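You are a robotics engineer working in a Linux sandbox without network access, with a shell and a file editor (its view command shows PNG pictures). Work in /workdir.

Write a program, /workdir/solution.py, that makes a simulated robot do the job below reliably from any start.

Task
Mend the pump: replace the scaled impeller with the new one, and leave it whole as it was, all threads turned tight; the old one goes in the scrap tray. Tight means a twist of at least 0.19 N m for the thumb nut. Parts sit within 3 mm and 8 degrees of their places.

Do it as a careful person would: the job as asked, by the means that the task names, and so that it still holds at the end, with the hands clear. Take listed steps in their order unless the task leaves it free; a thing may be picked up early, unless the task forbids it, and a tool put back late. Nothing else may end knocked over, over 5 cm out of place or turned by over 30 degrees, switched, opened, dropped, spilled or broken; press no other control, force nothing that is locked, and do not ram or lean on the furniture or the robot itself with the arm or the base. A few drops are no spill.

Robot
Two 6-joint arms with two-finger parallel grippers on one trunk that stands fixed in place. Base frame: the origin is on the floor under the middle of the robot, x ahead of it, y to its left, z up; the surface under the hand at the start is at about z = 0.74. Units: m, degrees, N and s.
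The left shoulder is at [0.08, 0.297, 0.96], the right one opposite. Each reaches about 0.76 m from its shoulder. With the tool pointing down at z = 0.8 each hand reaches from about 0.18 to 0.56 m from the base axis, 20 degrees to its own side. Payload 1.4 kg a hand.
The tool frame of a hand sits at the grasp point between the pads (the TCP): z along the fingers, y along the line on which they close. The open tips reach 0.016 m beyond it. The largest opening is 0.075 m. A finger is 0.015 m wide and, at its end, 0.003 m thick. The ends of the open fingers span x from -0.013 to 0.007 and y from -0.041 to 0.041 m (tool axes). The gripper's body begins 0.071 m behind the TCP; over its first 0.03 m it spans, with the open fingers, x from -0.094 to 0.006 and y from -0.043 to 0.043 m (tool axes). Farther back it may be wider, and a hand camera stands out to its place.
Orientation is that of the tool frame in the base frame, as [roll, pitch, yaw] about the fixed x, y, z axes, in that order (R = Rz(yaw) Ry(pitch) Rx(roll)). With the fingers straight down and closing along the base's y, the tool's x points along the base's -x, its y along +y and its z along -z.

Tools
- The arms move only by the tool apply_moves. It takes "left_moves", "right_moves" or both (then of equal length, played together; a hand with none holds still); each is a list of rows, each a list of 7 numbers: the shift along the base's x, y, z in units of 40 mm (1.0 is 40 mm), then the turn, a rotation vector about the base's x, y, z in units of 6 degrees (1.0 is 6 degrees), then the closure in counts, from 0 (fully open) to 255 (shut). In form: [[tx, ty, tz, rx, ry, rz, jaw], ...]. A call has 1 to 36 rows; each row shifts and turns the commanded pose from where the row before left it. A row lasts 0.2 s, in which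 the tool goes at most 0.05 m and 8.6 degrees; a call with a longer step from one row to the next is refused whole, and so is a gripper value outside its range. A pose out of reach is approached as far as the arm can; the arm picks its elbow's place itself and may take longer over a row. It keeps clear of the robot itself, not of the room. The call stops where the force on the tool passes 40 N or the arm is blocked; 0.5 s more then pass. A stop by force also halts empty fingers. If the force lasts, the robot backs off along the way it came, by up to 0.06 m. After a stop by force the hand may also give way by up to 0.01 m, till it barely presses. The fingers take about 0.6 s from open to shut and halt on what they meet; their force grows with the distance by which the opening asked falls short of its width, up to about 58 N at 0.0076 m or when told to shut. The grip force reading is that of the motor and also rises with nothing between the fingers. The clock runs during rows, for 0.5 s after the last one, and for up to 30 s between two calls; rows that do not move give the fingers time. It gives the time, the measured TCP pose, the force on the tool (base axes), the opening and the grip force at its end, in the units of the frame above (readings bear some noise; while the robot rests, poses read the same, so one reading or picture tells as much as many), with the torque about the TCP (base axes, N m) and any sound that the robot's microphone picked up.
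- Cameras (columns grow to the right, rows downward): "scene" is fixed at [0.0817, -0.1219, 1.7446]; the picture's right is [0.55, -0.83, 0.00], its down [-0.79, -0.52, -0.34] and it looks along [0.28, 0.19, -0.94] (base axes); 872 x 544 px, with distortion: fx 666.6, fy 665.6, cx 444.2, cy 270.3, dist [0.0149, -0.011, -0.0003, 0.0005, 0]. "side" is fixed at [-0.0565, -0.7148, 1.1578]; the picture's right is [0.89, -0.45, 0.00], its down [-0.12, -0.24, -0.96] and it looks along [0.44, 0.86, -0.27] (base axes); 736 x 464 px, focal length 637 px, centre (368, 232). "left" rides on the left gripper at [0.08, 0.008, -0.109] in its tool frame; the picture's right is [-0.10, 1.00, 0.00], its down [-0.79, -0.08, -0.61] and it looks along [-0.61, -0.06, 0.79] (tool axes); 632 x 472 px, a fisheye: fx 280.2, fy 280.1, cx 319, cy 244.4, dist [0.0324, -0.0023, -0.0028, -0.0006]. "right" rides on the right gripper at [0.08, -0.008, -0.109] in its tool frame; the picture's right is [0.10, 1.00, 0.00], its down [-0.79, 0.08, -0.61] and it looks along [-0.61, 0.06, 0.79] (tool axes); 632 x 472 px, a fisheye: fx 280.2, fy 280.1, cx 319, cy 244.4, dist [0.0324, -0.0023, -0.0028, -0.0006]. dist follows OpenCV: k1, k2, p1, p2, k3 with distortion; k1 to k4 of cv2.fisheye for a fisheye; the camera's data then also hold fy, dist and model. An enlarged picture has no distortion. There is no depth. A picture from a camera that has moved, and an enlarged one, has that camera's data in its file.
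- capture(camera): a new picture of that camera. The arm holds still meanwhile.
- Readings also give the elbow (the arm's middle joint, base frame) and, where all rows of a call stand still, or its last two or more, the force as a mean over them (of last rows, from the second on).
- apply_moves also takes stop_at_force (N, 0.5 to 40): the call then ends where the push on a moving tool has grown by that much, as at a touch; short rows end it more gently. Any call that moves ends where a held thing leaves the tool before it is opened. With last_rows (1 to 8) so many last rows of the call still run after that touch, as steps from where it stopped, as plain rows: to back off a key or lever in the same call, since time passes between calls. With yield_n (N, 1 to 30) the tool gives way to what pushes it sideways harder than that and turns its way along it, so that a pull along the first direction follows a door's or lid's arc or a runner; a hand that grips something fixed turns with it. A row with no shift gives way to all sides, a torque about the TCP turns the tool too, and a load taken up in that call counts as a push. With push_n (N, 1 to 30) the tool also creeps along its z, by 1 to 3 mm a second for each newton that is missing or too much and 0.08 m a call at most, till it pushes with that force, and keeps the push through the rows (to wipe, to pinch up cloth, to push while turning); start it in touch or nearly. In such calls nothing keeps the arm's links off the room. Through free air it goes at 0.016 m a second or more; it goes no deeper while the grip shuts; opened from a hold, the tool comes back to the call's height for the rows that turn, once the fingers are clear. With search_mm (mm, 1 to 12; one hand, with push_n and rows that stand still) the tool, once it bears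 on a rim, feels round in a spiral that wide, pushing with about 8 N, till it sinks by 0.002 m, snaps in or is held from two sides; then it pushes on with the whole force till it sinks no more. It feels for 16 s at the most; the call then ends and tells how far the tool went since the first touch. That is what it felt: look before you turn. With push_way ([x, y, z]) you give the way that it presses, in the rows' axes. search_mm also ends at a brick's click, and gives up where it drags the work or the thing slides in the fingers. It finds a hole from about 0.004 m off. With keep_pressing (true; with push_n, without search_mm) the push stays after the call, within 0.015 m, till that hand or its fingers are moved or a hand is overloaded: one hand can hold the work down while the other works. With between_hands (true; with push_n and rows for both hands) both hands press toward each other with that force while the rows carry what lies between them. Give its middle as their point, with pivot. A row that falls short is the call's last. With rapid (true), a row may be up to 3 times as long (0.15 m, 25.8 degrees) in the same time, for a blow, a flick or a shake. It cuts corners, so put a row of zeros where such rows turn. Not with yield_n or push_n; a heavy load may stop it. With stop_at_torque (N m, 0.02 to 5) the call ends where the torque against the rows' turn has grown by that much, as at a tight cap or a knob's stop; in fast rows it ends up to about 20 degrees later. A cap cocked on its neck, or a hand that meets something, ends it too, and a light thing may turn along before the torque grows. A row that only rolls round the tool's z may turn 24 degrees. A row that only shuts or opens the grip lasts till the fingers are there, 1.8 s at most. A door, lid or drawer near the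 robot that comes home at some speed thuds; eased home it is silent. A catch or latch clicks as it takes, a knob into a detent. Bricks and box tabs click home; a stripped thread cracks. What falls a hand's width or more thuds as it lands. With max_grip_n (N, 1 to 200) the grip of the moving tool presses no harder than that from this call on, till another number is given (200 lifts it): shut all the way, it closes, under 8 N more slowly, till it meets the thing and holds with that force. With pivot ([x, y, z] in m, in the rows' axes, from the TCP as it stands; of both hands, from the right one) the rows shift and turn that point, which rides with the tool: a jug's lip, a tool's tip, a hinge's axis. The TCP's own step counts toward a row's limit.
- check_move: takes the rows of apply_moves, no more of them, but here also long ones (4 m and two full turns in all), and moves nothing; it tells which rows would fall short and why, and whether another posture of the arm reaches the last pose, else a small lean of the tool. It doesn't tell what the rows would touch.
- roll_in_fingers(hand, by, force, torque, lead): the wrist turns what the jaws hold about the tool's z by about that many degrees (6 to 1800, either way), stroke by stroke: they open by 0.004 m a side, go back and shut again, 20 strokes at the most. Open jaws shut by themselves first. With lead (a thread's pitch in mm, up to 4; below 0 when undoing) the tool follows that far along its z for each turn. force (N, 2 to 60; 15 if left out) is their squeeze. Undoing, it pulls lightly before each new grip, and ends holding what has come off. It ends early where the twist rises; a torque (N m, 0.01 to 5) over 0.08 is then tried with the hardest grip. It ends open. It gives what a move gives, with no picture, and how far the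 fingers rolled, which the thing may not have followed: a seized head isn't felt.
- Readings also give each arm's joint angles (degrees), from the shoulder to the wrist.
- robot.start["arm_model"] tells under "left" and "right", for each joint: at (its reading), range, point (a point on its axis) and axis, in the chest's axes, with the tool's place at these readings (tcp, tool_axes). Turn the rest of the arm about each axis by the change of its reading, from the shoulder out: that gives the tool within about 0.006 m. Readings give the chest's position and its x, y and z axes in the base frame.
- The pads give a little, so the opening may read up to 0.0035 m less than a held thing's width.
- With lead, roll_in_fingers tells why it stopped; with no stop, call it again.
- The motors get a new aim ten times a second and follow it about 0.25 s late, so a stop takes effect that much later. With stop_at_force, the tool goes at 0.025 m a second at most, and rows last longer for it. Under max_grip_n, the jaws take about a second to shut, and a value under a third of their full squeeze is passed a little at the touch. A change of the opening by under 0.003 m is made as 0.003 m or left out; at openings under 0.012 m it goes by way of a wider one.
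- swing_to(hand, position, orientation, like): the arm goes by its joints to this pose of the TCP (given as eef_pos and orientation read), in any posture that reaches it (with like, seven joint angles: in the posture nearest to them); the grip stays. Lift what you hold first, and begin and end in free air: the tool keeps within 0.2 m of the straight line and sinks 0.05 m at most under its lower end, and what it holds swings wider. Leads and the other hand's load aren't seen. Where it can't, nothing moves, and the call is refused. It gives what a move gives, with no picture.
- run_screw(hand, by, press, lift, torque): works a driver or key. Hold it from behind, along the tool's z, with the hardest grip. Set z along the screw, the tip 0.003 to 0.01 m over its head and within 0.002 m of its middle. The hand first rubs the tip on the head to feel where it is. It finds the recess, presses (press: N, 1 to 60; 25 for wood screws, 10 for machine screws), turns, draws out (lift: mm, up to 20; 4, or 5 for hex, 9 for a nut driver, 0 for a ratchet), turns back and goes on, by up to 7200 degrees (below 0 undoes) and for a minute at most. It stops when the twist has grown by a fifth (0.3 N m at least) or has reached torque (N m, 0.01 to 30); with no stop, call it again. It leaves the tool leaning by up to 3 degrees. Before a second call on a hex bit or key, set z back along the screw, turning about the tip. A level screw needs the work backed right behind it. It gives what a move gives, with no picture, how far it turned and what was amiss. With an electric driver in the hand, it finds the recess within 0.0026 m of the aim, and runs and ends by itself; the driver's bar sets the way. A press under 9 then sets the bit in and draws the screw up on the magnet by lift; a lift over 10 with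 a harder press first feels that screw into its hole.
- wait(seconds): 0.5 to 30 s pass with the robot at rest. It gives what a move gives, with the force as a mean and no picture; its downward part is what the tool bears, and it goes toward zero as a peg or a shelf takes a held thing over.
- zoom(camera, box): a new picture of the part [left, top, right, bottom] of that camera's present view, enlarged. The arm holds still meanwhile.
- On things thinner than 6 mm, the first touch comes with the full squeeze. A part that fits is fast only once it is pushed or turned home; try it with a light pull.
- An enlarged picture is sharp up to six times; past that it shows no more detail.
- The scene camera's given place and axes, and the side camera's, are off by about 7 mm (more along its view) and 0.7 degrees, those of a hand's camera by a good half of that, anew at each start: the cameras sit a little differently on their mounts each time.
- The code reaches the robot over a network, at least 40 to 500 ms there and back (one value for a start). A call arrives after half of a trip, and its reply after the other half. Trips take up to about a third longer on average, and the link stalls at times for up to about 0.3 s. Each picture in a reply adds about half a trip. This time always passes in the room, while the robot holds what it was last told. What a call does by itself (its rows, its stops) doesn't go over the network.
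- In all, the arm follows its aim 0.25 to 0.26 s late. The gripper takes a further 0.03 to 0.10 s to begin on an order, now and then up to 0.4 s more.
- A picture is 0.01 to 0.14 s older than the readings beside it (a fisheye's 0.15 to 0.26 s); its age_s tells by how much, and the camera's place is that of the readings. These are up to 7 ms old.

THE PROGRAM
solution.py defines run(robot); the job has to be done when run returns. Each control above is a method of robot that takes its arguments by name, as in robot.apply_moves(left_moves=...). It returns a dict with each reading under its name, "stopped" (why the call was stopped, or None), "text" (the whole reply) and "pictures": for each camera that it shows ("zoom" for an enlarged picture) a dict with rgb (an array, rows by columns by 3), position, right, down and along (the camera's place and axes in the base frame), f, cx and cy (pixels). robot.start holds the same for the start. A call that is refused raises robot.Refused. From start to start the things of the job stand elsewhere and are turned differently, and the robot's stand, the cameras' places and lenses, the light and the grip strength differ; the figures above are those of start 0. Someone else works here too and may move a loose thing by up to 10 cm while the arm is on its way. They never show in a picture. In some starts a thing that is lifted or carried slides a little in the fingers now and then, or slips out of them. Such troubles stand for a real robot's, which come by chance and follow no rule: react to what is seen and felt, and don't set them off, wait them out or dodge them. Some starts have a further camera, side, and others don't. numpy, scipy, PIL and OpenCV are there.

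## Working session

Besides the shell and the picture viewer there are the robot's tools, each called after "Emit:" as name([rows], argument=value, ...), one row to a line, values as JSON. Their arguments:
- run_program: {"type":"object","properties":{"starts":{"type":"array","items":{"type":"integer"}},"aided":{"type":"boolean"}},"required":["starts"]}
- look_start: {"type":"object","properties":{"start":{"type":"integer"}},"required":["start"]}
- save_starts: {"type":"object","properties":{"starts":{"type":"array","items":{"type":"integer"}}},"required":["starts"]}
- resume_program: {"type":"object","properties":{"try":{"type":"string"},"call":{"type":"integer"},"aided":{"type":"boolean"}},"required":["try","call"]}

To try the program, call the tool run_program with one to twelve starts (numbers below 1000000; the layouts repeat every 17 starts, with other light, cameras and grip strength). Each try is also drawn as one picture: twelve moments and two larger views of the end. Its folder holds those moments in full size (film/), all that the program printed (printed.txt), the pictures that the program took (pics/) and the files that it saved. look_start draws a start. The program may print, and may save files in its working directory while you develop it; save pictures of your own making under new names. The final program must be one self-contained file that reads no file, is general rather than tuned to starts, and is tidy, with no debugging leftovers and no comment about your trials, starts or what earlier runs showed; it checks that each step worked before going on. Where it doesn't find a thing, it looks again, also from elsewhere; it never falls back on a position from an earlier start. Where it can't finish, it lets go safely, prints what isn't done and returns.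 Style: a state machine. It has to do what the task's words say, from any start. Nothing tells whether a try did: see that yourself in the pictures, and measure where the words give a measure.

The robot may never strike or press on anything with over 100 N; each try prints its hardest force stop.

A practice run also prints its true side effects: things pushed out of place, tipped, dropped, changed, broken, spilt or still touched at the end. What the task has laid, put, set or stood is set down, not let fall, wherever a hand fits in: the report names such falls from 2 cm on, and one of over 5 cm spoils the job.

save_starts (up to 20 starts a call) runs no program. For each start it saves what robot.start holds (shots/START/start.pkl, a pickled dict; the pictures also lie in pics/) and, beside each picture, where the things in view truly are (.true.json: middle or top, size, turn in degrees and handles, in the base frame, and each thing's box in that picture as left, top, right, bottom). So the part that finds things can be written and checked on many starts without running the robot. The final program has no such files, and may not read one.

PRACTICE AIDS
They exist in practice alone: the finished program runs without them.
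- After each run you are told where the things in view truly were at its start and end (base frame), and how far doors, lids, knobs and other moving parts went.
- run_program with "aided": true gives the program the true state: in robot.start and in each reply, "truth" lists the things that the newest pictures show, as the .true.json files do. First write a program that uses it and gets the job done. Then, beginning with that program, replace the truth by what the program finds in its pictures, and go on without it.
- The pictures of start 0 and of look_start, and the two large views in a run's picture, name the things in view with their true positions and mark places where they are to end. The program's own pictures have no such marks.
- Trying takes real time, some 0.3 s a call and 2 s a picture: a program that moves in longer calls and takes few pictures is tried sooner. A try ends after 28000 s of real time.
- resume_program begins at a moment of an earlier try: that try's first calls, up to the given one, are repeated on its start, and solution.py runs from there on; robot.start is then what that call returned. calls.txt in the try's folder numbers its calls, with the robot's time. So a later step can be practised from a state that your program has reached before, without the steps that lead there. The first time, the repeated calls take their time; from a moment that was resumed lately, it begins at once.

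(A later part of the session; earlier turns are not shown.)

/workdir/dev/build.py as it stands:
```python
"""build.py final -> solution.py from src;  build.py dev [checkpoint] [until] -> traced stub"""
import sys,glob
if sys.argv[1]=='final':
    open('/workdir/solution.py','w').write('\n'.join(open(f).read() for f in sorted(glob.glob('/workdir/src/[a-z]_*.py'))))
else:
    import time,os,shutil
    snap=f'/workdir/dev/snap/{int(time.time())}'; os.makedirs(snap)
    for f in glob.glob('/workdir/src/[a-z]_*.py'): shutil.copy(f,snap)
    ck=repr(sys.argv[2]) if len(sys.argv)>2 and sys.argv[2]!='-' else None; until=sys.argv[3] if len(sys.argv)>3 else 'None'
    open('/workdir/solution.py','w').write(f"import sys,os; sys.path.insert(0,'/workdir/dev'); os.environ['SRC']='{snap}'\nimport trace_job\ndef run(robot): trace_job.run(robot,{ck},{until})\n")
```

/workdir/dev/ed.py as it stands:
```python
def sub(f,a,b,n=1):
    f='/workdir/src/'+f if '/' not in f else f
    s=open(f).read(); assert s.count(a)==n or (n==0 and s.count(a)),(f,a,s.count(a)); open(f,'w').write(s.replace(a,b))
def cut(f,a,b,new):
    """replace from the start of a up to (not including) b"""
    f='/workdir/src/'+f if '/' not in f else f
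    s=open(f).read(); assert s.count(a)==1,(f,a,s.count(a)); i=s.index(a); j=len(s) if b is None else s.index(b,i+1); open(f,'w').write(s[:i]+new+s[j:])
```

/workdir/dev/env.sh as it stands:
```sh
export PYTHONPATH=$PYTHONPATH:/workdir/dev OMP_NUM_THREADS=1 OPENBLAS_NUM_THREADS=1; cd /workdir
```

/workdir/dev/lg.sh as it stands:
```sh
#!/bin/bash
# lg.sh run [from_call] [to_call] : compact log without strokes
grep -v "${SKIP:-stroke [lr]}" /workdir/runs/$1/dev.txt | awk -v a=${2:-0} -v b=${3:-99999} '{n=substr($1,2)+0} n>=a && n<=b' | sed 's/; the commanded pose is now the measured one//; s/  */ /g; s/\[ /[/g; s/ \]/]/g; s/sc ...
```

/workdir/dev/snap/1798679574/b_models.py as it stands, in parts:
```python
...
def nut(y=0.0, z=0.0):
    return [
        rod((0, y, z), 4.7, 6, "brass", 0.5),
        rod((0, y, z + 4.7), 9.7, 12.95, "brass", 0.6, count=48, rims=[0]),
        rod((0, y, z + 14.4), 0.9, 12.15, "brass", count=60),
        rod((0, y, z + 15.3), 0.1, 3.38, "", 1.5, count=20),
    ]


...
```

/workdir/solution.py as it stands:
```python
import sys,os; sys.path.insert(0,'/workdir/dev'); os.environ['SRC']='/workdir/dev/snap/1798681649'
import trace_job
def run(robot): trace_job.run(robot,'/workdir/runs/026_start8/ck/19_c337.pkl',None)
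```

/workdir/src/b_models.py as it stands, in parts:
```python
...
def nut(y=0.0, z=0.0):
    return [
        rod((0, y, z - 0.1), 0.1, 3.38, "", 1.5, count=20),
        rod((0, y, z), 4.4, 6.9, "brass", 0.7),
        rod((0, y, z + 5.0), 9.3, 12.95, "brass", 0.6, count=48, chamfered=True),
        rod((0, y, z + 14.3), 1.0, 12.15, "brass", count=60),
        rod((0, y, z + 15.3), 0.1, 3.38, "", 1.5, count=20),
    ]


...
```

```bash
cd /workdir; sed -i 's/SKIP:-[^}]*}/SKIP:-stroke|wring|align|sight}/' dev/lg.sh; cat dev/lg.sh; dev/lg.sh 027_start8 337 480 | cut -c1-140
```

```text
#!/bin/bash
# lg.sh run [from_call] [to_call] : compact log without strokes
grep -v "${SKIP:-stroke|wring|align|sight}" /workdir/runs/$1/dev.txt | awk -v a=${2:-0} -v b=${3:-99999} '{n=substr($1,2)+0} n>=a && n<=b' | sed 's/; the commanded pose is now the measured one//; s/  */ /g; s/\[ /[/g; s/ \]/]/g; s/score //; s/thumb //; s/^\(c[0-9]*\) t[0-9]*/\1/' | grep -v "PRINT.*stopped" | cut -c1-165
c337 STEP 19 FIND_PARTS cpu 1
c340 find nut scene 0.91 n 106 [-133.4 -76.9 15.5] lean 178.5 yaw -0.3 TRUE [-133. -77. 0.] tilt 180 yaw -84.0 cpu 3.9
c340 STEP 20 START_NUT cpu 5
c340 plan r grip 0 yaw 44.7 p 45.0 cpu 13.2
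c342 spot nut 0.97 n 121 [-133.6 -74.8 15.4] lean 179.8 yaw -0.3 TRUE [-133. -77. 0.] tilt 180 yaw -84.0
c347 pick r nut True tip [-131.8 -75.2 4.7] yaw 44.4 p 44.8 w 24.2 F [-0. -1. 2.] plan [-131.2 -74.6 5.7]
c349 hold 0.94 n 109 [-112.2 -136. 59.2] lean 96.4 yaw -128.4 rel [1.7 -0.1 14.] TRUE [-116. -130. 38.] tilt 96 yaw 143.0
c349 goal [-113.4 -136.6 14.1] lean 95.0 yaw -130.0 yaw -44.9 p -39.7
c350 bare True [-113.4 -136.6]
c353 let_go [-113.8 -137.2 15.4] lean 94.4 yaw -130.8 tip [-120.5 -129.6 12.1] yaw -45.6 p -41.6 w 38.3 F [-3. -1. 2.]
c355 spot nut 0.89 n 135 [-111.4 -136.9 14.9] lean 90.8 yaw -134.6 TRUE [-116. -131. -5.] tilt 90 yaw 135.0
c355 STEP 21 START_NUT cpu 21
c355 plan r grip 0 yaw -45.5 p 50.0 cpu 2.4
c357 spot nut 0.86 n 98 [-112.4 -136.8 13.5] lean 90.5 yaw -135.0 TRUE [-116. -131. -5.] tilt 90 yaw 135.0
c362 pick r nut True tip [-117.6 -133.4 9.7] yaw -45.6 p 50.0 w 24.4 F [2. 1. 2.] plan [-116. -132.2 11.7]
c364 hold 0.91 n 74 [-118.1 -131. 42.5] lean 5.3 yaw 179.8 rel [0. 0. 11.6] TRUE [-116. -131. 41.] tilt 5 yaw 85.0
c364 goal [-119.4 -130.6 0.6] lean 5.0 yaw 179.6 yaw -44.9 p -34.7
c365 bare True [-119.4 -130.6]
c368 let_go [-121.3 -130.8 -0.3] lean 4.7 yaw 179.8 tip [-122.2 -127.6 5.4] yaw -44.8 p -35.3 w 38.4 F [-4. -2. 3.]
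c370 spot nut 0.91 n 87 [-120.3 -132. -0.4] lean 2.7 yaw 179.7 TRUE [-119. -131. 0.] tilt 0 yaw 85.0
c370 STEP 22 START_NUT cpu 24
c370 plan r grip 0 yaw 29.7 p 15.0 cpu 1.0
c372 spot nut 0.95 n 108 [-119.1 -131.3 -1.2] lean 2.0 yaw 179.3 TRUE [-119. -131. 0.] tilt 0 yaw 85.0
c377 pick r nut True tip [-120.9 -132.7 1.6] yaw 29.2 p 14.5 w 24.7 F [-1. -2. 3.] plan [-119.5 -131. 5.2]
c379 hold 0.93 n 89 [3.4 -52.4 150.4] lean 1.8 yaw -164.7 rel [-3.7 0. 9.5] TRUE [2. -53. 149.] tilt 2 yaw 101.0
c379 goal [0. -54. 116.1] lean 0.0 yaw -165.0 yaw 45.2 p 15.0
c380 sight r True 0.79 n 419 [-0.3 -0. -1.2 -0. 0.2 0.4]
c383 sight r True 0.79 n 362 [2.3 -1.2 -0.5 0. 0.1 -0.1]
c384 hold 0.93 n 87 [3.3 -56. 129.3] lean 0.7 yaw -164.8 rel [-3.6 0. 9.5] TRUE [2. -56. 130.] tilt 1 yaw 100.0
c391 align [-1.9 -55. 127.8] lean 1.3 yaw -164.8 TRUE [-3. -54. 129.] tilt 1 yaw 100.0
c393 sight r True 0.82 n 351 [0.3 1.3 0.7 -0.1 -0. 0.2]
c400 align [1.8 -52.4 130.1] lean 0.6 yaw -164.8 TRUE [1. -52. 131.] tilt 0 yaw 100.0
c402 sight r True 0.81 n 363 [0.8 1.1 0.4 -0. -0. 0.1]
c407 align [0.6 -53.5 128.8] lean 0.6 yaw -164.8 TRUE [0. -53. 129.] tilt 0 yaw 100.0
c409 sight r True 0.83 n 348 [0.4 1. 0.1 0.1 0.1 0.1]
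c410 align [-0.2 -54.3 125.7] lean 0.8 yaw -164.8 TRUE [-1. -54. 126.] tilt 1 yaw 100.0
c412 sight r True 0.85 n 326 [1.1 0.7 -0. -0. -0. 0.1]
c412 steered True [0.8 -53.8 122.3] lean 1.1 yaw -164.8 TRUE [0. -54. 123.] tilt 0 yaw 100.0
c412 insert [0.8 -53.8 122.3] lean 1.1 yaw -164.8 tip [-0.7 -55.3 125.3] yaw 45.1 p 13.5 w 24.7 F [-6. -4. -2.]
c413 press [0.8 -53.6 121.4] lean 0.3 yaw -164.7 tip [-0.7 -55.2 124.4] yaw 45.2 p 14.8 w 24.7 F [2. 1. 0.]
c414 let_go [0.8 -53.6 121.4] lean 0.3 yaw -164.7 tip [-1.5 -56.2 124.3] yaw 45.2 p 14.5 w 37.7 F [0. -0. -0.]
c416 sight r True 0.80 n 377 [0.9 1.5 0.5 0.1 -0.1 0.1]
c417 spot nut 0.96 n 108 [1.4 -53.3 121.1] lean 0.2 yaw -164.7 TRUE [0. -54. 122.] tilt 0 yaw 100.0
c417 STEP 23 TIGHTEN_NUT cpu 32
c417 strokes right [15. -49.9 120.1] cpu 0.3
c419 sight r True 0.82 n 369 [0.8 -0.9 -1.8 -0.1 0.3 0.]
c420 spot nut 0.95 n 111 [1.1 -53.7 121.] lean 0.4 yaw -164.7 TRUE [0. -54. 122.] tilt 0 yaw 100.0
c423 stroke r z 120.6 tz 0.1 net 0.01 drift [-1.3 -0.6 -0.6] tip [-0.9 -54.4 125.7] yaw -49.3 p 14.6 w 24.5 F [-9. -8. -0.]
c425 stroke r z 120.1 tz 0.13 net 0.04 drift [-1. -0.5 -1.1] tip [0.1 -55.6 126.6] yaw -49.5 p 15.0 w 24.5 F [-10. -10. 0.]
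c427 stroke r z 119.6 tz 0.09 net 0.00 drift [-1.6 -0.3 -0.9] tip [-0.1 -55.2 125.4] yaw -49.5 p 15.1 w 25.0 F [-13. -11. 1.]
c429 stroke r z 119.1 tz 0.09 net 0.00 drift [-1.5 -1. -0.7] tip [0.9 -55.8 125.7] yaw -49.6 p 15.2 w 24.5 F [4. 1. 1.]
c431 stroke r z 118.7 tz 0.15 net 0.06 drift [-1.5 -1.1 -0.3] tip [0.6 -55.7 124.] yaw -49.3 p 15.1 w 24.5 F [3. 1. 1.]
c432 spot nut 0.90 n 93 [-0.2 -55.3 119.1] lean 0.2 yaw -164.7 TRUE [0. -54. 120.] tilt 0 yaw -31.0
c434 stroke r z 118.7 tz 0.15 net 0.06 drift [-1.8 -0.9 -0.6] tip [-0.2 -55.3 125.8] yaw -49.4 p 14.9 w 25.0 F [-10. -8. -0.]
c436 stroke r z 118.2 tz 0.14 net 0.05 drift [-1.5 -1.3 -0.8] tip [0.7 -56.3 123.9] yaw -49.7 p 15.2 w 24.5 F [-12. -11. -0.]
c438 stroke r z 117.7 tz 0.1 net 0.01 drift [-2.1 -1.7 -1.6] tip [0.9 -56.2 124.7] yaw -49.5 p 15.2 w 24.5 F [1. 0. 0.]
c440 stroke r z 117.2 tz 0.04 net -0.05 drift [-1.4 -1.2 -0.7] tip [0.7 -55.6 123.3] yaw -49.5 p 15.1 w 25.0 F [9. 6. 3.]
c442 stroke r z 116.8 tz 0.08 net -0.01 drift [-1.2 -1.5 -0.8] tip [0.7 -56.6 123.] yaw -49.8 p 15.2 w 24.5 F [-8. -8. -0.]
c443 spot nut 0.91 n 88 [-0.2 -55.6 117.1] lean 0.3 yaw -164.7 TRUE [0. -54. 117.] tilt 0 yaw 201.0
c445 stroke r z 116.6 tz 0.11 net 0.02 drift [-1.1 -1.9 -1.] tip [1.1 -57.2 122.4] yaw -49.5 p 15.2 w 24.5 F [-12. -10. 1.]
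c447 stroke r z 116.1 tz 0.15 net 0.06 drift [-1.7 -1.5 -0.8] tip [0.2 -56. 121.5] yaw -49.7 p 15.1 w 25.0 F [-13. -11. -1.]
c449 !! stopped in row 11 (right hand): the torque grew by the amount asked None
c449 stroke r z 116.1 tz -0.13 net -0.23 drift [-2.4 -1.5 -0.9] tip [-0.5 -53.8 122.3] yaw -6.3 p 14.8 w 24.5 F [5. 5. 3.]
c452 wring r z 116.1 tz 0.29 net 0.20 drift [-1.5 -1.1 0.9] tip [2.2 -53.6 124.2] yaw 52.3 p 15.5 w 24.2 F [11. 7. 2.]
c453 wring r z 116.1 tz 0.36 net 0.27 drift [-1.5 -1.1 0.9] tip [1. -52.6 123.3] yaw 48.3 p 15.3 w 24.1 F [-7. -6. -4.]
c454 wring r z 116.1 tz 0.4 net 0.31 drift [-1.5 -1.1 0.9] tip [1.2 -52.3 123.6] yaw 43.6 p 15.5 w 24.1 F [6. 4. 1.]
c457 sight r True 0.80 n 385 [1. 0.9 1. -0. -0.1 0.]
c458 spot nut 0.97 n 107 [0.7 -54.2 116.2] lean 0.3 yaw -164.7 TRUE [0. -54. 116.] tilt 0 yaw 88.0
c458 STEP 24 TIGHTEN_NUT cpu 36
c458 strokes left [15. -111.9 58.1] cpu 0.3
c461 sight l True 0.87 n 448 [0.3 -0.3 0.9 0. -0.1 0.2]
c462 spot nut 0.96 n 110 [0.2 53.4 117.3] lean 0.6 yaw -120.1 TRUE [0. 54. 116.] tilt 0 yaw -75.0
c465 wring l z 117.3 tz 0.31 net 0.21 drift [-0.7 -1. 0.6] tip [1.5 52.9 122.7] yaw -9.9 p 14.9 w 24.5 F [2. 0. -0.]
c466 wring l z 117.3 tz 0.4 net 0.30 drift [-0.7 -1. 0.6] tip [1.7 53.2 122.7] yaw -14.2 p 14.9 w 24.5 F [4. -3. -1.]
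c469 sight l True 0.85 n 475 [-0.7 -0.6 -1.2 -0.1 0.2 0.1]
c470 spot nut 0.96 n 109 [-0.8 53.7 114.5] lean 0.6 yaw -120.1 TRUE [0. 54. 116.] tilt 0 yaw -83.0
c470 STEP 25 INSPECT cpu 38
c470 STEP 26 FIND_PARTS cpu 38
c473 find scrap tray scene 0.84 n 105 [0.4 169.4 -1.6] lean 0.1 yaw 88.0 TRUE [0. 168. 0.] tilt 0 yaw -2.0 cpu 2.2
c474 find scaled impeller scene 0.86 n 208 [1.1 168.3 4.7] lean 0.2 yaw 27.9 TRUE [1. 168. 4.] tilt 0 yaw 28.0 cpu 14.4
c474 END DONE cpu 55
```

```bash
cd /workdir; . dev/env.sh; python - <<'E'
from ed import *
sub('src/b_models.py','rod((0, y, z + 14.3), 1.0, 12.15','rod((0, y, z + 14.4), 0.9, 12.15')
sub('src/b_models.py','rod((0, y, z + 5.0), 9.3, 12.95','rod((0, y, z + 5.0), 9.4, 12.95')
E
sed -i 's/grep -v "${SKIP/grep -vE "${SKIP/' dev/lg.sh
ls runs/026_start2/ck | head -9 | tr '\n' ' '; python dev/build.py dev /workdir/runs/026_start2/ck/07_c164.pkl 12
```

```text
00_c0.pkl 01_c4.pkl 02_c10.pkl 03_c33.pkl 04_c76.pkl 05_c122.pkl 06_c138.pkl 07_c164.pkl 08_c169.pkl 
```

Emit:
resume_program(try="026_start2", call=164, aided=true)

```text
start 2: the program ran to its end; ended at 409 s after 31 calls; force stops 0; side effects: none; picture: runs/028_start2/film.png
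truly, at the start (base frame, m): new impeller middle [0.325, -0.17, 0.752], turned 114.0 degrees; pump housing middle [0.446, -0.005, 0.851], turned -90.0 degrees; thumb nut middle [0.46, 0.049, 0.864], turned -90.0 degrees; thumb nut middle [0.46, -0.059, 0.864], turned -90.0 degrees; scaled impeller middle [0.46, -0.005, 0.839], turned -90.0 degrees; pump scrap top [0.46, 0.163, 0.744], turned -92.0 degrees; scrap tray middle [0.46, 0.163, 0.752], turned -92.0 degrees; red plug middle [0.239, -0.324, 0.748], turned 0.0 degrees; blue plug middle [0.327, -0.334, 0.748], turned 0.0 degrees; green plug middle [0.371, -0.349, 0.748], turned 0.0 degrees; white plug middle [0.283, -0.369, 0.748], turned 0.0 degrees; yellow plug middle [0.195, -0.354, 0.748], turned 0.0 degrees; bearing ring middle [0.495, 0.3, 0.746], turned 90.0 degrees; strainer basket middle [0.575, 0.292, 0.767], turned -65.0 degrees; short spray arm middle [0.56, 0.377, 0.753], turned -1.0 degrees
truly, at the end (base frame, m): new impeller middle [0.46, -0.005, 0.839], turned 89.0 degrees; pump housing middle [0.242, 0.02, 0.771], turned -60.0 degrees; thumb nut middle [0.341, 0.111, 0.748], turned -131.0 degrees; thumb nut middle [0.325, -0.077, 0.748], turned -115.0 degrees; scaled impeller middle [0.461, 0.163, 0.756], turned -62.0 degrees; pump scrap top [0.46, 0.163, 0.744], turned -92.0 degrees; scrap tray middle [0.46, 0.163, 0.752], turned -92.0 degrees; leaflet middle [0.718, -0.078, 0.873], turned -93.0 degrees; bearing ring middle [0.495, 0.3, 0.746], turned 90.0 degrees; strainer basket middle [0.575, 0.292, 0.767], turned -65.0 degrees; blue plug middle [0.327, -0.334, 0.748], turned 0.0 degrees; green plug middle [0.371, -0.349, 0.748], turned 0.0 degrees; filter cylinder middle [0.665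, 0.295, 0.774], turned -90.0 degrees; red plug middle [0.239, -0.324, 0.748], turned 0.0 degrees; white plug middle [0.283, -0.369, 0.748], turned 0.0 degrees; short spray arm middle [0.56, 0.377, 0.753], turned -1.0 degrees
```

```bash
cd /workdir; dev/lg.sh 028_start2 164 480 | cut -c1-140
```

```text
c164 STEP 7 FIT_NEW cpu 1
c164 plan r grip 0 yaw 68.8 p 20.0 cpu 0.7
c167 spot new impeller 0.98 n 109 [-165.1 -192.1 -0.7] lean 0.5 yaw 24.3 TRUE [-182. -205. 0.] tilt 0 yaw 205.0
c167 pick r new impeller False tip [-133.2 -163.4 63.1] yaw 68.3 p 20.1 w 29.9 F [-0. -1. 4.] plan [-134.8 -164.3 16.]
c167 plan r grip 0 yaw 69.3 p 20.0 cpu 0.7
c169 spot new impeller TROUBLE 0.19 n 195 None TRUE [-208. -227. 0.] tilt 0 yaw 204.0
c169 pick r new impeller TROUBLE tip [-165.5 -190. 62.9] yaw 69.3 p 20.2 w 29.9 F [0. -0. 3.] plan [-164.7 -190.8 16.]
c169 PRINT FIT_NEW: the new impeller is not where it was
c169 STEP 8 RECOVER cpu 13
c170 STEP 9 FIND_PARTS cpu 13
c173 find new impeller scene 0.90 n 216 [-208. -227.8 -0.7] lean 0.2 yaw 23.8 TRUE [-208. -227. 0.] tilt 0 yaw 204.0 cpu 13.7
c173 STEP 10 FIT_NEW cpu 27
c173 plan r grip 0 yaw 68.8 p 20.0 cpu 0.6
c175 spot new impeller 0.95 n 204 [-206.2 -229.2 0.1] lean 0.5 yaw 23.7 TRUE [-208. -227. 0.] tilt 0 yaw 204.0
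c178 pick r new impeller True tip [-205.6 -228.9 15.5] yaw 69.1 p 19.9 w 15.6 F [1. -0. 4.] plan [-207.6 -226.8 16.]
c180 hold 0.95 n 160 [-0.3 0.5 138.2] lean 1.4 yaw 0.5 rel [0.6 -0. 11.2] TRUE [0. 0. 138.] tilt 1 yaw 180.0
c180 goal [0. 0. 87.] lean 0.0 yaw 0.0 yaw 45.3 p 21.6
c185 hold 0.94 n 158 [-0.2 -0.4 111.] lean 0.4 yaw 0.5 rel [0.6 -0. 11.1] TRUE [0. 0. 111.] tilt 1 yaw 180.0
c190 steered True [0.4 0.3 101.4] lean 0.5 yaw 0.3 TRUE [0. 1. 101.] tilt 1 yaw 180.0
c190 insert [0.4 0.3 101.4] lean 0.5 yaw 0.3 tip [1.9 1.8 116.9] yaw 44.7 p 19.7 w 16.0 F [-1. -2. 2.]
c191 !! stopped in row 10 (right hand): the arm was blocked None
c191 STEP 11 RECOVER cpu 31
c192 let_go [-0.6 -1.5 86.3] lean 0.5 yaw 0.3 tip [-1.3 -1.4 99.2] yaw 44.7 p 19.2 w 29.9 F [1. 0. 1.]
c195 spot new impeller 0.93 n 169 [0.5 0.4 86.3] lean 0.1 yaw -0.7 TRUE [0. 0. 87.] tilt 0 yaw 179.0
```

```bash
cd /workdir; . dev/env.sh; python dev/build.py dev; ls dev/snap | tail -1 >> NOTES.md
```

```text
(no output)
```

Emit:
run_program(starts=[10,11,12,13,14,15,16,17,18,20,24,25], aided=true)

```text
start 10: the program ran to its end; ended at 862 s after 607 calls; force stops 1, the hardest at 40 N; side effects: none; picture: runs/029_start10/film.png
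truly, at the start (base frame, m): new impeller middle [0.429, -0.224, 0.752], turned 31.0 degrees; pump housing middle [0.446, -0.055, 0.851], turned -90.0 degrees; thumb nut middle [0.46, -0.001, 0.864], turned -90.0 degrees; thumb nut middle [0.46, -0.109, 0.864], turned -90.0 degrees; scaled impeller middle [0.46, -0.055, 0.839], turned -90.0 degrees; pump scrap top [0.46, 0.113, 0.744], turned -92.0 degrees; red plug middle [0.239, -0.374, 0.748], turned 0.0 degrees; blue plug middle [0.327, -0.384, 0.748], turned 0.0 degrees; bearing ring middle [0.495, 0.25, 0.746], turned 90.0 degrees; yellow plug middle [0.195, -0.404, 0.748], turned 0.0 degrees; white plug middle [0.283, -0.419, 0.748], turned 0.0 degrees; green plug middle [0.371, -0.399, 0.748], turned 0.0 degrees; scrap tray middle [0.46, 0.113, 0.752], turned -92.0 degrees; short spray arm middle [0.56, 0.327, 0.753], turned -1.0 degrees; strainer basket middle [0.575, 0.242, 0.767], turned -65.0 degrees; filter cylinder middle [0.665, 0.245, 0.774], turned -90.0 degrees
truly, at the end (base frame, m): new impeller middle [0.46, -0.055, 0.839], turned 90.0 degrees; pump housing middle [0.447, -0.054, 0.851], turned -90.0 degrees; thumb nut middle [0.46, -0.001, 0.864], turned -155.0 degrees; thumb nut middle [0.46, -0.109, 0.864], turned -132.0 degrees; scaled impeller middle [0.464, 0.109, 0.756], turned -77.0 degrees; pump scrap top [0.46, 0.113, 0.744], turned -92.0 degrees; white plug middle [0.283, -0.419, 0.748], turned 0.0 degrees; yellow plug middle [0.195, -0.404, 0.748], turned 0.0 degrees; red plug middle [0.239, -0.374, 0.748], turned 0.0 degrees; blue plug middle [0.327, -0.384, 0.748], turned 0.0 degrees; green plug middle [0.371, -0.399, 0.748], turned 0.0 degrees; bearing ring middle [0.495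, 0.25, 0.746], turned 90.0 degrees; short spray arm middle [0.56, 0.327, 0.753], turned -1.0 degrees

start 11: the program ran to its end; ended at 831 s after 416 calls; force stops 0; side effects: none; picture: runs/029_start11/film.png
truly, at the start (base frame, m): new impeller middle [0.345, -0.017, 0.752], turned 42.0 degrees; pump housing middle [0.446, -0.055, 0.851], turned -90.0 degrees; thumb nut middle [0.46, -0.001, 0.864], turned -90.0 degrees; thumb nut middle [0.46, -0.109, 0.864], turned -90.0 degrees; scaled impeller middle [0.46, -0.055, 0.839], turned -90.0 degrees; pump scrap top [0.46, 0.113, 0.744], turned -92.0 degrees; scrap tray middle [0.46, 0.113, 0.752], turned -92.0 degrees; red plug middle [0.239, -0.374, 0.748], turned 0.0 degrees; blue plug middle [0.327, -0.384, 0.748], turned 0.0 degrees; green plug middle [0.371, -0.399, 0.748], turned 0.0 degrees; white plug middle [0.283, -0.419, 0.748], turned 0.0 degrees; yellow plug middle [0.195, -0.404, 0.748], turned 0.0 degrees; bearing ring middle [0.495, 0.25, 0.746], turned 90.0 degrees; strainer basket middle [0.575, 0.242, 0.767], turned -65.0 degrees
truly, at the end (base frame, m): new impeller middle [0.46, -0.055, 0.839], turned 1.0 degrees; pump housing middle [0.447, -0.055, 0.851], turned -90.0 degrees; thumb nut middle [0.46, -0.001, 0.864], turned 69.0 degrees; thumb nut middle [0.46, -0.109, 0.864], turned -55.0 degrees; scaled impeller middle [0.462, 0.113, 0.756], turned -77.0 degrees; pump scrap top [0.46, 0.113, 0.744], turned -92.0 degrees; white plug middle [0.283, -0.419, 0.748], turned 0.0 degrees; yellow plug middle [0.195, -0.404, 0.748], turned 0.0 degrees; red plug middle [0.239, -0.374, 0.748], turned 0.0 degrees; blue plug middle [0.327, -0.384, 0.748],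 turned 0.0 degrees; green plug middle [0.371, -0.399, 0.748], turned 0.0 degrees; bearing ring middle [0.495, 0.25, 0.746], turned 90.0 degrees; short spray arm middle [0.56, 0.327, 0.753], turned -1.0 degrees

start 12: the program ran to its end; ended at 354 s after 199 calls; force stops 1, the hardest at 40 N; side effects: pump impeller is still touched; picture: runs/029_start12/film.png
truly, at the start (base frame, m): new impeller middle [0.316, -0.183, 0.752], turned -125.0 degrees; pump housing middle [0.446, -0.055, 0.851], turned -90.0 degrees; thumb nut middle [0.46, -0.001, 0.864], turned -90.0 degrees; thumb nut middle [0.46, -0.109, 0.864], turned -90.0 degrees; scaled impeller middle [0.46, -0.055, 0.839], turned -90.0 degrees; pump scrap top [0.484, 0.091, 0.744], turned 101.0 degrees; red plug middle [0.239, -0.374, 0.748], turned 0.0 degrees; blue plug middle [0.327, -0.384, 0.748], turned 0.0 degrees; scrap tray middle [0.484, 0.091, 0.752], turned 101.0 degrees; yellow plug middle [0.195, -0.404, 0.748], turned 0.0 degrees; white plug middle [0.283, -0.419, 0.748], turned 0.0 degrees; green plug middle [0.371, -0.399, 0.748], turned 0.0 degrees; bearing ring middle [0.495, 0.25, 0.746], turned 90.0 degrees; strainer basket middle [0.575, 0.242, 0.767], turned -65.0 degrees
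truly, at the end (base frame, m): new impeller middle [0.313, -0.187, 0.752], turned -124.0 degrees; pump housing middle [0.278, -0.044, 0.771], turned -74.0 degrees; thumb nut middle [0.346, 0.053, 0.748], turned -105.0 degrees; thumb nut middle [0.395, -0.218, 0.748], turned -129.0 degrees; scaled impeller middle [0.484, 0.088, 0.756], turned -79.0 degrees; pump scrap top [0.484, 0.091, 0.744], turned 101.0 degrees; blue plug middle [0.327, -0.384, 0.748], turned 0.0 degrees; red plug middle [0.239, -0.374, 0.748], turned 0.0 degrees; green plug middle [0.371, -0.399, 0.748], turned 0.0 degrees; white plug middle [0.283, -0.419, 0.748], turned 0.0 degrees; yellow plug middle [0.195, -0.404, 0.748], turned 0.0 degrees; scrap tray middle [0.484, 0.091, 0.752], turned 101.0 degrees; leaflet middle [0.698, -0.02, 0.873], turned -89.0 degrees; short spray arm middle [0.56, 0.327, 0.753], turned -1.0 degrees; bearing ring middle [0.495, 0.25, 0.746], turned 90.0 degrees

start 13: the program ran to its end; ended at 766 s after 401 calls; force stops 0; side effects: none; picture: runs/029_start13/film.png
truly, at the start (base frame, m): new impeller middle [0.324, -0.267, 0.752], turned 24.0 degrees; pump housing middle [0.446, -0.055, 0.851], turned -90.0 degrees; thumb nut middle [0.46, -0.001, 0.864], turned -90.0 degrees; thumb nut middle [0.46, -0.109, 0.864], turned -90.0 degrees; scaled impeller middle [0.46, -0.055, 0.839], turned -90.0 degrees; pump scrap top [0.46, 0.113, 0.744], turned -92.0 degrees; blue plug middle [0.327, -0.384, 0.748], turned 0.0 degrees; red plug middle [0.239, -0.374, 0.748], turned 0.0 degrees; green plug middle [0.371, -0.399, 0.748], turned 0.0 degrees; white plug middle [0.283, -0.419, 0.748], turned 0.0 degrees; scrap tray middle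 [0.46, 0.113, 0.752], turned -92.0 degrees; yellow plug middle [0.195, -0.404, 0.748], turned 0.0 degrees; bearing ring middle [0.495, 0.25, 0.746], turned 90.0 degrees; leaflet middle [0.657, -0.073, 0.873], turned -83.0 degrees; strainer basket middle [0.575, 0.242, 0.767], turned -65.0 degrees
truly, at the end (base frame, m): new impeller middle [0.46, -0.055, 0.839], turned 89.0 degrees; pump housing middle [0.446, -0.056, 0.851], turned -90.0 degrees; thumb nut middle [0.46, -0.001, 0.864], turned -153.0 degrees; thumb nut middle [0.46, -0.109, 0.864], turned -126.0 degrees; scaled impeller middle [0.462, 0.115, 0.756], turned -75.0 degrees; pump scrap top [0.46, 0.113, 0.744], turned -92.0 degrees; white plug middle [0.283, -0.419, 0.748], turned 0.0 degrees; yellow plug middle [0.195, -0.404, 0.748], turned 0.0 degrees; red plug middle [0.239, -0.374, 0.748], turned 0.0 degrees; blue plug middle [0.327, -0.384, 0.748], turned 0.0 degrees; green plug middle [0.371, -0.399, 0.748], turned 0.0 degrees; bearing ring middle [0.495, 0.25, 0.746], turned 90.0 degrees; short spray arm middle [0.56, 0.327, 0.753], turned -1.0 degrees

start 14: the program ran to its end; ended at 1292 s after 827 calls; force stops 0; side effects: none; picture: runs/029_start14/film.png
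truly, at the start (base frame, m): new impeller middle [0.557, -0.056, 0.752], turned -64.0 degrees; pump housing middle [0.446, 0.095, 0.851], turned -90.0 degrees; thumb nut middle [0.46, 0.149, 0.864], turned -90.0 degrees; thumb nut middle [0.46, 0.041, 0.864], turned -90.0 degrees; scaled impeller middle [0.46, 0.095, 0.839], turned -90.0 degrees; pump scrap top [0.46, 0.263, 0.744], turned -92.0 degrees; green plug middle [0.371, -0.249, 0.748], turned 0.0 degrees; blue plug middle [0.327, -0.234, 0.748], turned 0.0 degrees; white plug middle [0.283, -0.269, 0.748], turned 0.0 degrees; red plug middle [0.239, -0.224, 0.748], turned 0.0 degrees; yellow plug middle [0.195, -0.254, 0.748], turned 0.0 degrees; scrap tray middle [0.46, 0.263, 0.752], turned -92.0 degrees; bearing ring middle [0.495, 0.4, 0.746], turned 90.0 degrees; wiring chart middle [0.744, -0.45, 0.873], turned -90.0 degrees; strainer basket middle [0.575, 0.392, 0.767], turned -65.0 degrees; short spray arm middle [0.56, 0.477, 0.753], turned -1.0 degrees
truly, at the end (base frame, m): new impeller middle [0.46, 0.095, 0.839], turned -90.0 degrees; pump housing middle [0.447, 0.095, 0.851], turned -90.0 degrees; thumb nut middle [0.46, 0.149, 0.864], turned 83.0 degrees; thumb nut middle [0.46, 0.041, 0.864], turned -152.0 degrees; scaled impeller middle [0.461, 0.264, 0.756], turned -47.0 degrees; pump scrap top [0.463, 0.263, 0.744], turned -92.0 degrees; white plug middle [0.283, -0.269, 0.748], turned 0.0 degrees; yellow plug middle [0.195, -0.254, 0.748], turned 0.0 degrees; red plug middle [0.239, -0.224, 0.748], turned 0.0 degrees; blue plug middle [0.327, -0.234, 0.748], turned 0.0 degrees; bearing ring middle [0.495, 0.4, 0.746], turned 90.0 degrees; green plug middle [0.371, -0.249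, 0.748], turned 0.0 degrees; short spray arm middle [0.56, 0.477, 0.753], turned -1.0 degrees; scrap tray middle [0.463, 0.263, 0.752], turned -92.0 degrees; strainer basket middle [0.575, 0.392, 0.767], turned -65.0 degrees

start 15: the program ran to its end; ended at 743 s after 401 calls; force stops 0; side effects: none; picture: runs/029_start15/film.png
truly, at the start (base frame, m): new impeller middle [0.381, -0.122, 0.752], turned -13.0 degrees; pump housing middle [0.446, -0.005, 0.851], turned -90.0 degrees; thumb nut middle [0.46, 0.049, 0.864], turned -90.0 degrees; thumb nut middle [0.46, -0.059, 0.864], turned -90.0 degrees; scaled impeller middle [0.46, -0.005, 0.839], turned -90.0 degrees; pump scrap top [0.46, 0.163, 0.744], turned -92.0 degrees; scrap tray middle [0.46, 0.163, 0.752], turned -92.0 degrees; red plug middle [0.239, -0.324, 0.748], turned 0.0 degrees; blue plug middle [0.327, -0.334, 0.748], turned 0.0 degrees; yellow plug middle [0.195, -0.354, 0.748], turned 0.0 degrees; white plug middle [0.283, -0.369, 0.748], turned 0.0 degrees; green plug middle [0.371, -0.349, 0.748], turned 0.0 degrees; bearing ring middle [0.495, 0.3, 0.746], turned 90.0 degrees
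truly, at the end (base frame, m): new impeller middle [0.46, -0.005, 0.839], turned 0.0 degrees; pump housing middle [0.447, -0.005, 0.851], turned -90.0 degrees; thumb nut middle [0.46, 0.049, 0.864], turned -121.0 degrees; thumb nut middle [0.46, -0.059, 0.864], turned -122.0 degrees; scaled impeller middle [0.46, 0.165, 0.756], turned -62.0 degrees; pump scrap top [0.46, 0.163, 0.744], turned -92.0 degrees; white plug middle [0.283, -0.369, 0.748], turned 0.0 degrees; yellow plug middle [0.195, -0.354, 0.748], turned 0.0 degrees; red plug middle [0.239, -0.324, 0.748], turned 0.0 degrees; blue plug middle [0.327, -0.334, 0.748], turned 0.0 degrees; green plug middle [0.371, -0.349, 0.748], turned 0.0 degrees; bearing ring middle [0.495, 0.3, 0.746], turned 90.0 degrees; short spray arm middle [0.56, 0.377, 0.753], turned -1.0 degrees

start 16: the program ran to its end; ended at 850 s after 425 calls; force stops 0; side effects: none; picture: runs/029_start16/film.png
truly, at the start (base frame, m): new impeller middle [0.381, -0.156, 0.752], turned -139.0 degrees; pump housing middle [0.446, -0.005, 0.851], turned -90.0 degrees; thumb nut middle [0.46, 0.049, 0.864], turned -90.0 degrees; thumb nut middle [0.46, -0.059, 0.864], turned -90.0 degrees; scaled impeller middle [0.46, -0.005, 0.839], turned -90.0 degrees; pump scrap top [0.46, 0.163, 0.744], turned -92.0 degrees; scrap tray middle [0.46, 0.163, 0.752], turned -92.0 degrees; red plug middle [0.239, -0.324, 0.748], turned 0.0 degrees; bearing ring middle [0.495, 0.3, 0.746], turned 90.0 degrees; blue plug middle [0.327, -0.334, 0.748], turned 0.0 degrees; yellow plug middle [0.195, -0.354, 0.748], turned 0.0 degrees; white plug middle [0.283, -0.369, 0.748], turned 0.0 degrees; green plug middle [0.371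, -0.349, 0.748], turned 0.0 degrees; strainer basket middle [0.575, 0.292, 0.767], turned -65.0 degrees; short spray arm middle [0.56, 0.377, 0.753], turned -1.0 degrees
truly, at the end (base frame, m): new impeller middle [0.46, -0.005, 0.839], turned -90.0 degrees; pump housing middle [0.446, -0.005, 0.851], turned -90.0 degrees; thumb nut middle [0.46, 0.049, 0.864], turned -130.0 degrees; thumb nut middle [0.46, -0.059, 0.864], turned -162.0 degrees; scaled impeller middle [0.462, 0.162, 0.756], turned -62.0 degrees; pump scrap top [0.46, 0.163, 0.744], turned -92.0 degrees; white plug middle [0.283, -0.369, 0.748], turned 0.0 degrees; yellow plug middle [0.195, -0.354, 0.748], turned 0.0 degrees; red plug middle [0.239, -0.324, 0.748], turned 0.0 degrees; blue plug middle [0.327, -0.334, 0.748], turned 0.0 degrees; green plug middle [0.371, -0.349, 0.748], turned 0.0 degrees; bearing ring middle [0.495, 0.3, 0.746], turned 90.0 degrees; short spray arm middle [0.56, 0.377, 0.753], turned -1.0 degrees

start 17: the program ran to its end; ended at 700 s after 385 calls; force stops 0; side effects: none; picture: runs/029_start17/film.png
truly, at the start (base frame, m): new impeller middle [0.281, -0.008, 0.752], turned 148.0 degrees; pump housing middle [0.446, 0.095, 0.851], turned -90.0 degrees; thumb nut middle [0.46, 0.149, 0.864], turned -90.0 degrees; thumb nut middle [0.46, 0.041, 0.864], turned -90.0 degrees; pump scrap top [0.46, 0.263, 0.744], turned -92.0 degrees; green plug middle [0.371, -0.249, 0.748], turned 0.0 degrees; blue plug middle [0.327, -0.234, 0.748], turned 0.0 degrees; white plug middle [0.283, -0.269, 0.748], turned 0.0 degrees; red plug middle [0.239, -0.224, 0.748], turned 0.0 degrees; yellow plug middle [0.195, -0.254, 0.748],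 turned 0.0 degrees; scrap tray middle [0.46, 0.263, 0.752], turned -92.0 degrees; wiring chart middle [0.744, -0.45, 0.873], turned -90.0 degrees; bearing ring middle [0.495, 0.4, 0.746], turned 90.0 degrees; leaflet middle [0.672, 0.006, 0.873], turned -92.0 degrees; strainer basket middle [0.575, 0.392, 0.767], turned -65.0 degrees
truly, at the end (base frame, m): new impeller middle [0.46, 0.095, 0.839], turned 180.0 degrees; pump housing middle [0.447, 0.095, 0.851], turned -90.0 degrees; thumb nut middle [0.46, 0.149, 0.864], turned -121.0 degrees; thumb nut middle [0.46, 0.041, 0.864], turned -140.0 degrees; scaled impeller middle [0.459, 0.262, 0.756], turned -47.0 degrees; pump scrap top [0.46, 0.263, 0.744], turned -92.0 degrees; white plug middle [0.283, -0.269, 0.748], turned 0.0 degrees; yellow plug middle [0.195, -0.254, 0.748], turned 0.0 degrees; red plug middle [0.239, -0.224, 0.748], turned 0.0 degrees; blue plug middle [0.327, -0.234, 0.748], turned 0.0 degrees; green plug middle [0.371, -0.249, 0.748], turned 0.0 degrees; bearing ring middle [0.495, 0.4, 0.746], turned 90.0 degrees; short spray arm middle [0.56, 0.477, 0.753], turned -1.0 degrees; scrap tray middle [0.46, 0.263, 0.752], turned -92.0 degrees; strainer basket middle [0.575, 0.392, 0.767], turned -65.0 degrees

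start 18: the program ran to its end; ended at 724 s after 386 calls; force stops 0; side effects: none; picture: runs/029_start18/film.png
truly, at the start (base frame, m): new impeller middle [0.522, -0.301, 0.752], turned -95.0 degrees; pump housing middle [0.446, -0.105, 0.851], turned -90.0 degrees; thumb nut middle [0.46, -0.051, 0.864], turned -90.0 degrees; thumb nut middle [0.46, -0.159, 0.864], turned -90.0 degrees; scaled impeller middle [0.46, -0.105, 0.839], turned -90.0 degrees; pump scrap top [0.491, 0.042, 0.744], turned -110.0 degrees; bearing ring middle [0.495, 0.2, 0.746], turned 90.0 degrees; red plug middle [0.239, -0.424, 0.748], turned 0.0 degrees; blue plug middle [0.327, -0.434, 0.748], turned 0.0 degrees; short spray arm middle [0.56, 0.277, 0.753], turned -1.0 degrees; yellow plug middle [0.195, -0.454, 0.748], turned 0.0 degrees; green plug middle [0.371, -0.449, 0.748], turned 0.0 degrees; strainer basket middle [0.575, 0.192, 0.767], turned -65.0 degrees; white plug middle [0.283, -0.469, 0.748], turned 0.0 degrees; scrap tray middle [0.491, 0.042, 0.752], turned -110.0 degrees; filter cylinder middle [0.665, 0.195, 0.774], turned -90.0 degrees
truly, at the end (base frame, m): new impeller middle [0.46, -0.105, 0.839], turned -91.0 degrees; pump housing middle [0.447, -0.105, 0.851], turned -90.0 degrees; thumb nut middle [0.46, -0.051, 0.864], turned -120.0 degrees; thumb nut middle [0.46, -0.159, 0.864], turned -128.0 degrees; scaled impeller middle [0.493, 0.046, 0.756], turned -94.0 degrees; pump scrap top [0.491, 0.042, 0.744], turned -110.0 degrees; white plug middle [0.283, -0.469, 0.748], turned 0.0 degrees; yellow plug middle [0.195, -0.454, 0.748], turned 0.0 degrees; red plug middle [0.239, -0.424, 0.748], turned 0.0 degrees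; blue plug middle [0.327, -0.434, 0.748], turned 0.0 degrees; green plug middle [0.371, -0.449, 0.748], turned 0.0 degrees; flat filter screen middle [0.585, 0.66, 0.751], turned -78.0 degrees; short spray arm middle [0.56, 0.277, 0.753], turned -1.0 degrees

start 20: the program ran to its end; ended at 741 s after 383 calls; force stops 0; side effects: none; picture: runs/029_start20/film.png
truly, at the start (base frame, m): new impeller middle [0.36, -0.129, 0.752], turned -86.0 degrees; pump housing middle [0.446, -0.055, 0.851], turned -90.0 degrees; thumb nut middle [0.46, -0.001, 0.864], turned -90.0 degrees; thumb nut middle [0.46, -0.109, 0.864], turned -90.0 degrees; scaled impeller middle [0.46, -0.055, 0.839], turned -90.0 degrees; pump scrap top [0.46, 0.113, 0.744], turned -92.0 degrees; white plug middle [0.283, -0.419, 0.748], turned 0.0 degrees; yellow plug middle [0.195, -0.404, 0.748], turned 0.0 degrees; red plug middle [0.239, -0.374, 0.748], turned 0.0 degrees; blue plug middle [0.327, -0.384, 0.748], turned 0.0 degrees; green plug middle [0.371, -0.399, 0.748], turned 0.0 degrees; scrap tray middle [0.46, 0.113, 0.752], turned -92.0 degrees; bearing ring middle [0.495, 0.25, 0.746], turned 90.0 degrees; strainer basket middle [0.575, 0.242, 0.767], turned -65.0 degrees
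truly, at the end (base frame, m): new impeller middle [0.46, -0.055, 0.839], turned -91.0 degrees; pump housing middle [0.447, -0.054, 0.851], turned -90.0 degrees; thumb nut middle [0.46, -0.001, 0.864], turned -125.0 degrees; thumb nut middle [0.46, -0.109, 0.864], turned -145.0 degrees; scaled impeller middle [0.464, 0.114, 0.756], turned -62.0 degrees; pump scrap top [0.46, 0.113, 0.744], turned -92.0 degrees; white plug middle [0.283, -0.419, 0.748], turned 0.0 degrees; yellow plug middle [0.195, -0.404, 0.748], turned 0.0 degrees; red plug middle [0.239, -0.374, 0.748], turned 0.0 degrees; blue plug middle [0.327, -0.384, 0.748], turned 0.0 degrees; green plug middle [0.371, -0.399, 0.748], turned 0.0 degrees; bearing ring middle [0.495, 0.25, 0.746], turned 90.0 degrees; short spray arm middle [0.56, 0.327, 0.753], turned -1.0 degrees

start 24: the program ran to its end; ended at 344 s after 168 calls; force stops 0; side effects: pump impeller is still touched; picture: runs/029_start24/film.png
truly, at the start (base frame, m): new impeller middle [0.396, -0.261, 0.752], turned -33.0 degrees; pump housing middle [0.446, -0.055, 0.851], turned -90.0 degrees; thumb nut middle [0.46, -0.001, 0.864], turned -90.0 degrees; thumb nut middle [0.46, -0.109, 0.864], turned -90.0 degrees; scaled impeller middle [0.46, -0.055, 0.839], turned -90.0 degrees; pump scrap top [0.491, 0.087, 0.744], turned 98.0 degrees; red plug middle [0.239, -0.374, 0.748], turned 0.0 degrees; blue plug middle [0.327, -0.384, 0.748], turned 0.0 degrees; scrap tray middle [0.491, 0.087, 0.752], turned 98.0 degrees; green plug middle [0.371, -0.399, 0.748], turned 0.0 degrees; white plug middle [0.283, -0.419, 0.748], turned 0.0 degrees; yellow plug middle [0.195, -0.404, 0.748], turned 0.0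 degrees; bearing ring middle [0.495, 0.25, 0.746], turned 90.0 degrees; strainer basket middle [0.575, 0.242, 0.767], turned -65.0 degrees
truly, at the end (base frame, m): new impeller middle [0.393, -0.261, 0.752], turned -33.0 degrees; pump housing middle [0.27, -0.057, 0.771], turned -75.0 degrees; thumb nut middle [0.343, 0.057, 0.748], turned -103.0 degrees; thumb nut middle [0.338, -0.169, 0.748], turned -119.0 degrees; scaled impeller middle [0.494, 0.085, 0.756], turned -67.0 degrees; pump scrap top [0.491, 0.087, 0.744], turned 98.0 degrees; blue plug middle [0.327, -0.384, 0.748], turned 0.0 degrees; green plug middle [0.371, -0.399, 0.748], turned 0.0 degrees; red plug middle [0.239, -0.374, 0.748], turned 0.0 degrees; white plug middle [0.283, -0.419, 0.748], turned 0.0 degrees; yellow plug middle [0.195, -0.404, 0.748], turned 0.0 degrees; leaflet middle [0.698, -0.112, 0.873], turned -100.0 degrees; scrap tray middle [0.491, 0.087, 0.752], turned 98.0 degrees; bearing ring middle [0.495, 0.25, 0.746], turned 90.0 degrees; short spray arm middle [0.56, 0.327, 0.753], turned -1.0 degrees

start 25: the program ran to its end; ended at 727 s after 392 calls; force stops 0; side effects: none; picture: runs/029_start25/film.png
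truly, at the start (base frame, m): new impeller middle [0.36, 0.019, 0.752], turned 79.0 degrees; pump housing middle [0.446, 0.045, 0.851], turned -90.0 degrees; thumb nut middle [0.46, 0.099, 0.864], turned -90.0 degrees; thumb nut middle [0.46, -0.009, 0.864], turned -90.0 degrees; scaled impeller middle [0.46, 0.045, 0.839], turned -90.0 degrees; pump scrap top [0.46, 0.213, 0.744], turned -92.0 degrees; green plug middle [0.371, -0.299, 0.748], turned 0.0 degrees; blue plug middle [0.327, -0.284, 0.748], turned 0.0 degrees; white plug middle [0.283, -0.319, 0.748], turned 0.0 degrees; red plug middle [0.239, -0.274, 0.748], turned 0.0 degrees; yellow plug middle [0.195, -0.304, 0.748], turned 0.0 degrees; scrap tray middle [0.46, 0.213, 0.752], turned -92.0 degrees; leaflet middle [0.663, -0.016, 0.873], turned -87.0 degrees; bearing ring middle [0.495, 0.35, 0.746], turned 90.0 degrees; wiring chart middle [0.744, -0.5, 0.873], turned -90.0 degrees; strainer basket middle [0.575, 0.342, 0.767], turned -65.0 degrees
truly, at the end (base frame, m): new impeller middle [0.46, 0.045, 0.839], turned 91.0 degrees; pump housing middle [0.447, 0.045, 0.851], turned -90.0 degrees; thumb nut middle [0.46, 0.099, 0.864], turned -148.0 degrees; thumb nut middle [0.46, -0.009, 0.864], turned -127.0 degrees; scaled impeller middle [0.459, 0.213, 0.756], turned -62.0 degrees; pump scrap top [0.46, 0.213, 0.744], turned -92.0 degrees; white plug middle [0.283, -0.319, 0.748], turned 0.0 degrees; yellow plug middle [0.195, -0.304, 0.748], turned 0.0 degrees; red plug middle [0.239, -0.274, 0.748], turned 0.0 degrees; blue plug middle [0.327, -0.284, 0.748], turned 0.0 degrees; green plug middle [0.371, -0.299, 0.748], turned 0.0 degrees; bearing ring middle [0.495, 0.35, 0.746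], turned 90.0 degrees; short spray arm middle [0.56, 0.427, 0.753], turned -1.0 degrees; strainer basket middle [0.575, 0.342, 0.767], turned -65.0 degrees; scrap tray middle [0.46, 0.213, 0.752], turned -92.0 degrees
```

```bash
cd /workdir; cat > dev/st.sh <<'E'
#!/bin/bash
# st.sh run... : troubles on one line
for r in "$@"; do echo -n "$r: "; grep -E "PRINT|!!|Error|END|insert TROUBLE" /workdir/runs/$r/dev.txt | grep -v "PRINT.*stopped in\|torque against\|torque grew" | sed 's/; the commanded pose is now the measured one//; s/ t[0-9]* */ /; s/PRINT //; s/stopped in row [0-9]* //; s/ None//; s/the //g; s/ hand)//; s/(readings.*//' | cut -c1-70 | awk '{printf "%s | ", $0} END {print ""}' | cut -c1-${W:-900}; done
E
dev/st.sh $(ls runs | grep ^029)
```

```text
029_start10: c158 !! (left: force on tool passed its limit at 40 N  | c440 TIGHTEN_NUT: thumb nut is not on its stud | c607 END DONE cpu 103 | 
029_start11: c109 !! (right: held thing left tool | c416 END DONE cpu 90 | 
029_start12: c164 !! (left: force on tool passed its limit at 40 N  | c199 FIT_NEW: there is no place to which to bring new impeller | c199 FIT_NEW: there is no place to which to bring new impeller | c199 FIT_NEW: there is no place to which to bring new impeller | c199 FIT_NEW: there is no place to which to bring new impeller | c199 FIT_NEW: there is no place to which to bring new impeller | c199 FIT_NEW: there is no place to which to bring new impeller | 
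029_start13: c59 UNSCREW_NUT: a pose is out of reach | c74 UNSCREW_NUT: a pose is out of reach | c401 END DONE cpu 117 | 
029_start14: c184 !! (right: arm was blocked | c241 !! (left: held thing left tool thud | c481 insert TROUBLE [  0.6  53.6 127.6] lean 1.2 yaw -45.6 tip [  0.5  | c481 START_NUT: thumb nut does not go on | c827 END DONE cpu 132 | 
029_start15: c127 LIFT_HOUSING: there is no place to which to bring housing | c401 END DONE cpu 85 | 
029_start16: c335 START_NUT: thumb nut is not where it was | c425 END DONE cpu 88 | 
029_start17: c385 END DONE cpu 87 | 
029_start18: c386 END DONE cpu 83 | 
029_start20: c67 UNSCREW_NUT: a pose is out of reach | c383 END DONE cpu 79 | 
029_start24: c168 FIT_NEW: there is no place to which to bring new impeller | c168 FIT_NEW: there is no place to which to bring new impeller | c168 FIT_NEW: there is no place to which to bring new impeller | c168 FIT_NEW: there is no place to which to bring new impeller | c168 FIT_NEW: there is no place to which to bring new impeller | c168 FIT_NEW: there is no place to which to bring new impeller | c168 FIT_NEW: there is no place to which to bring new impeller | 
029_start25: c392 END DONE cpu 76 | 
```

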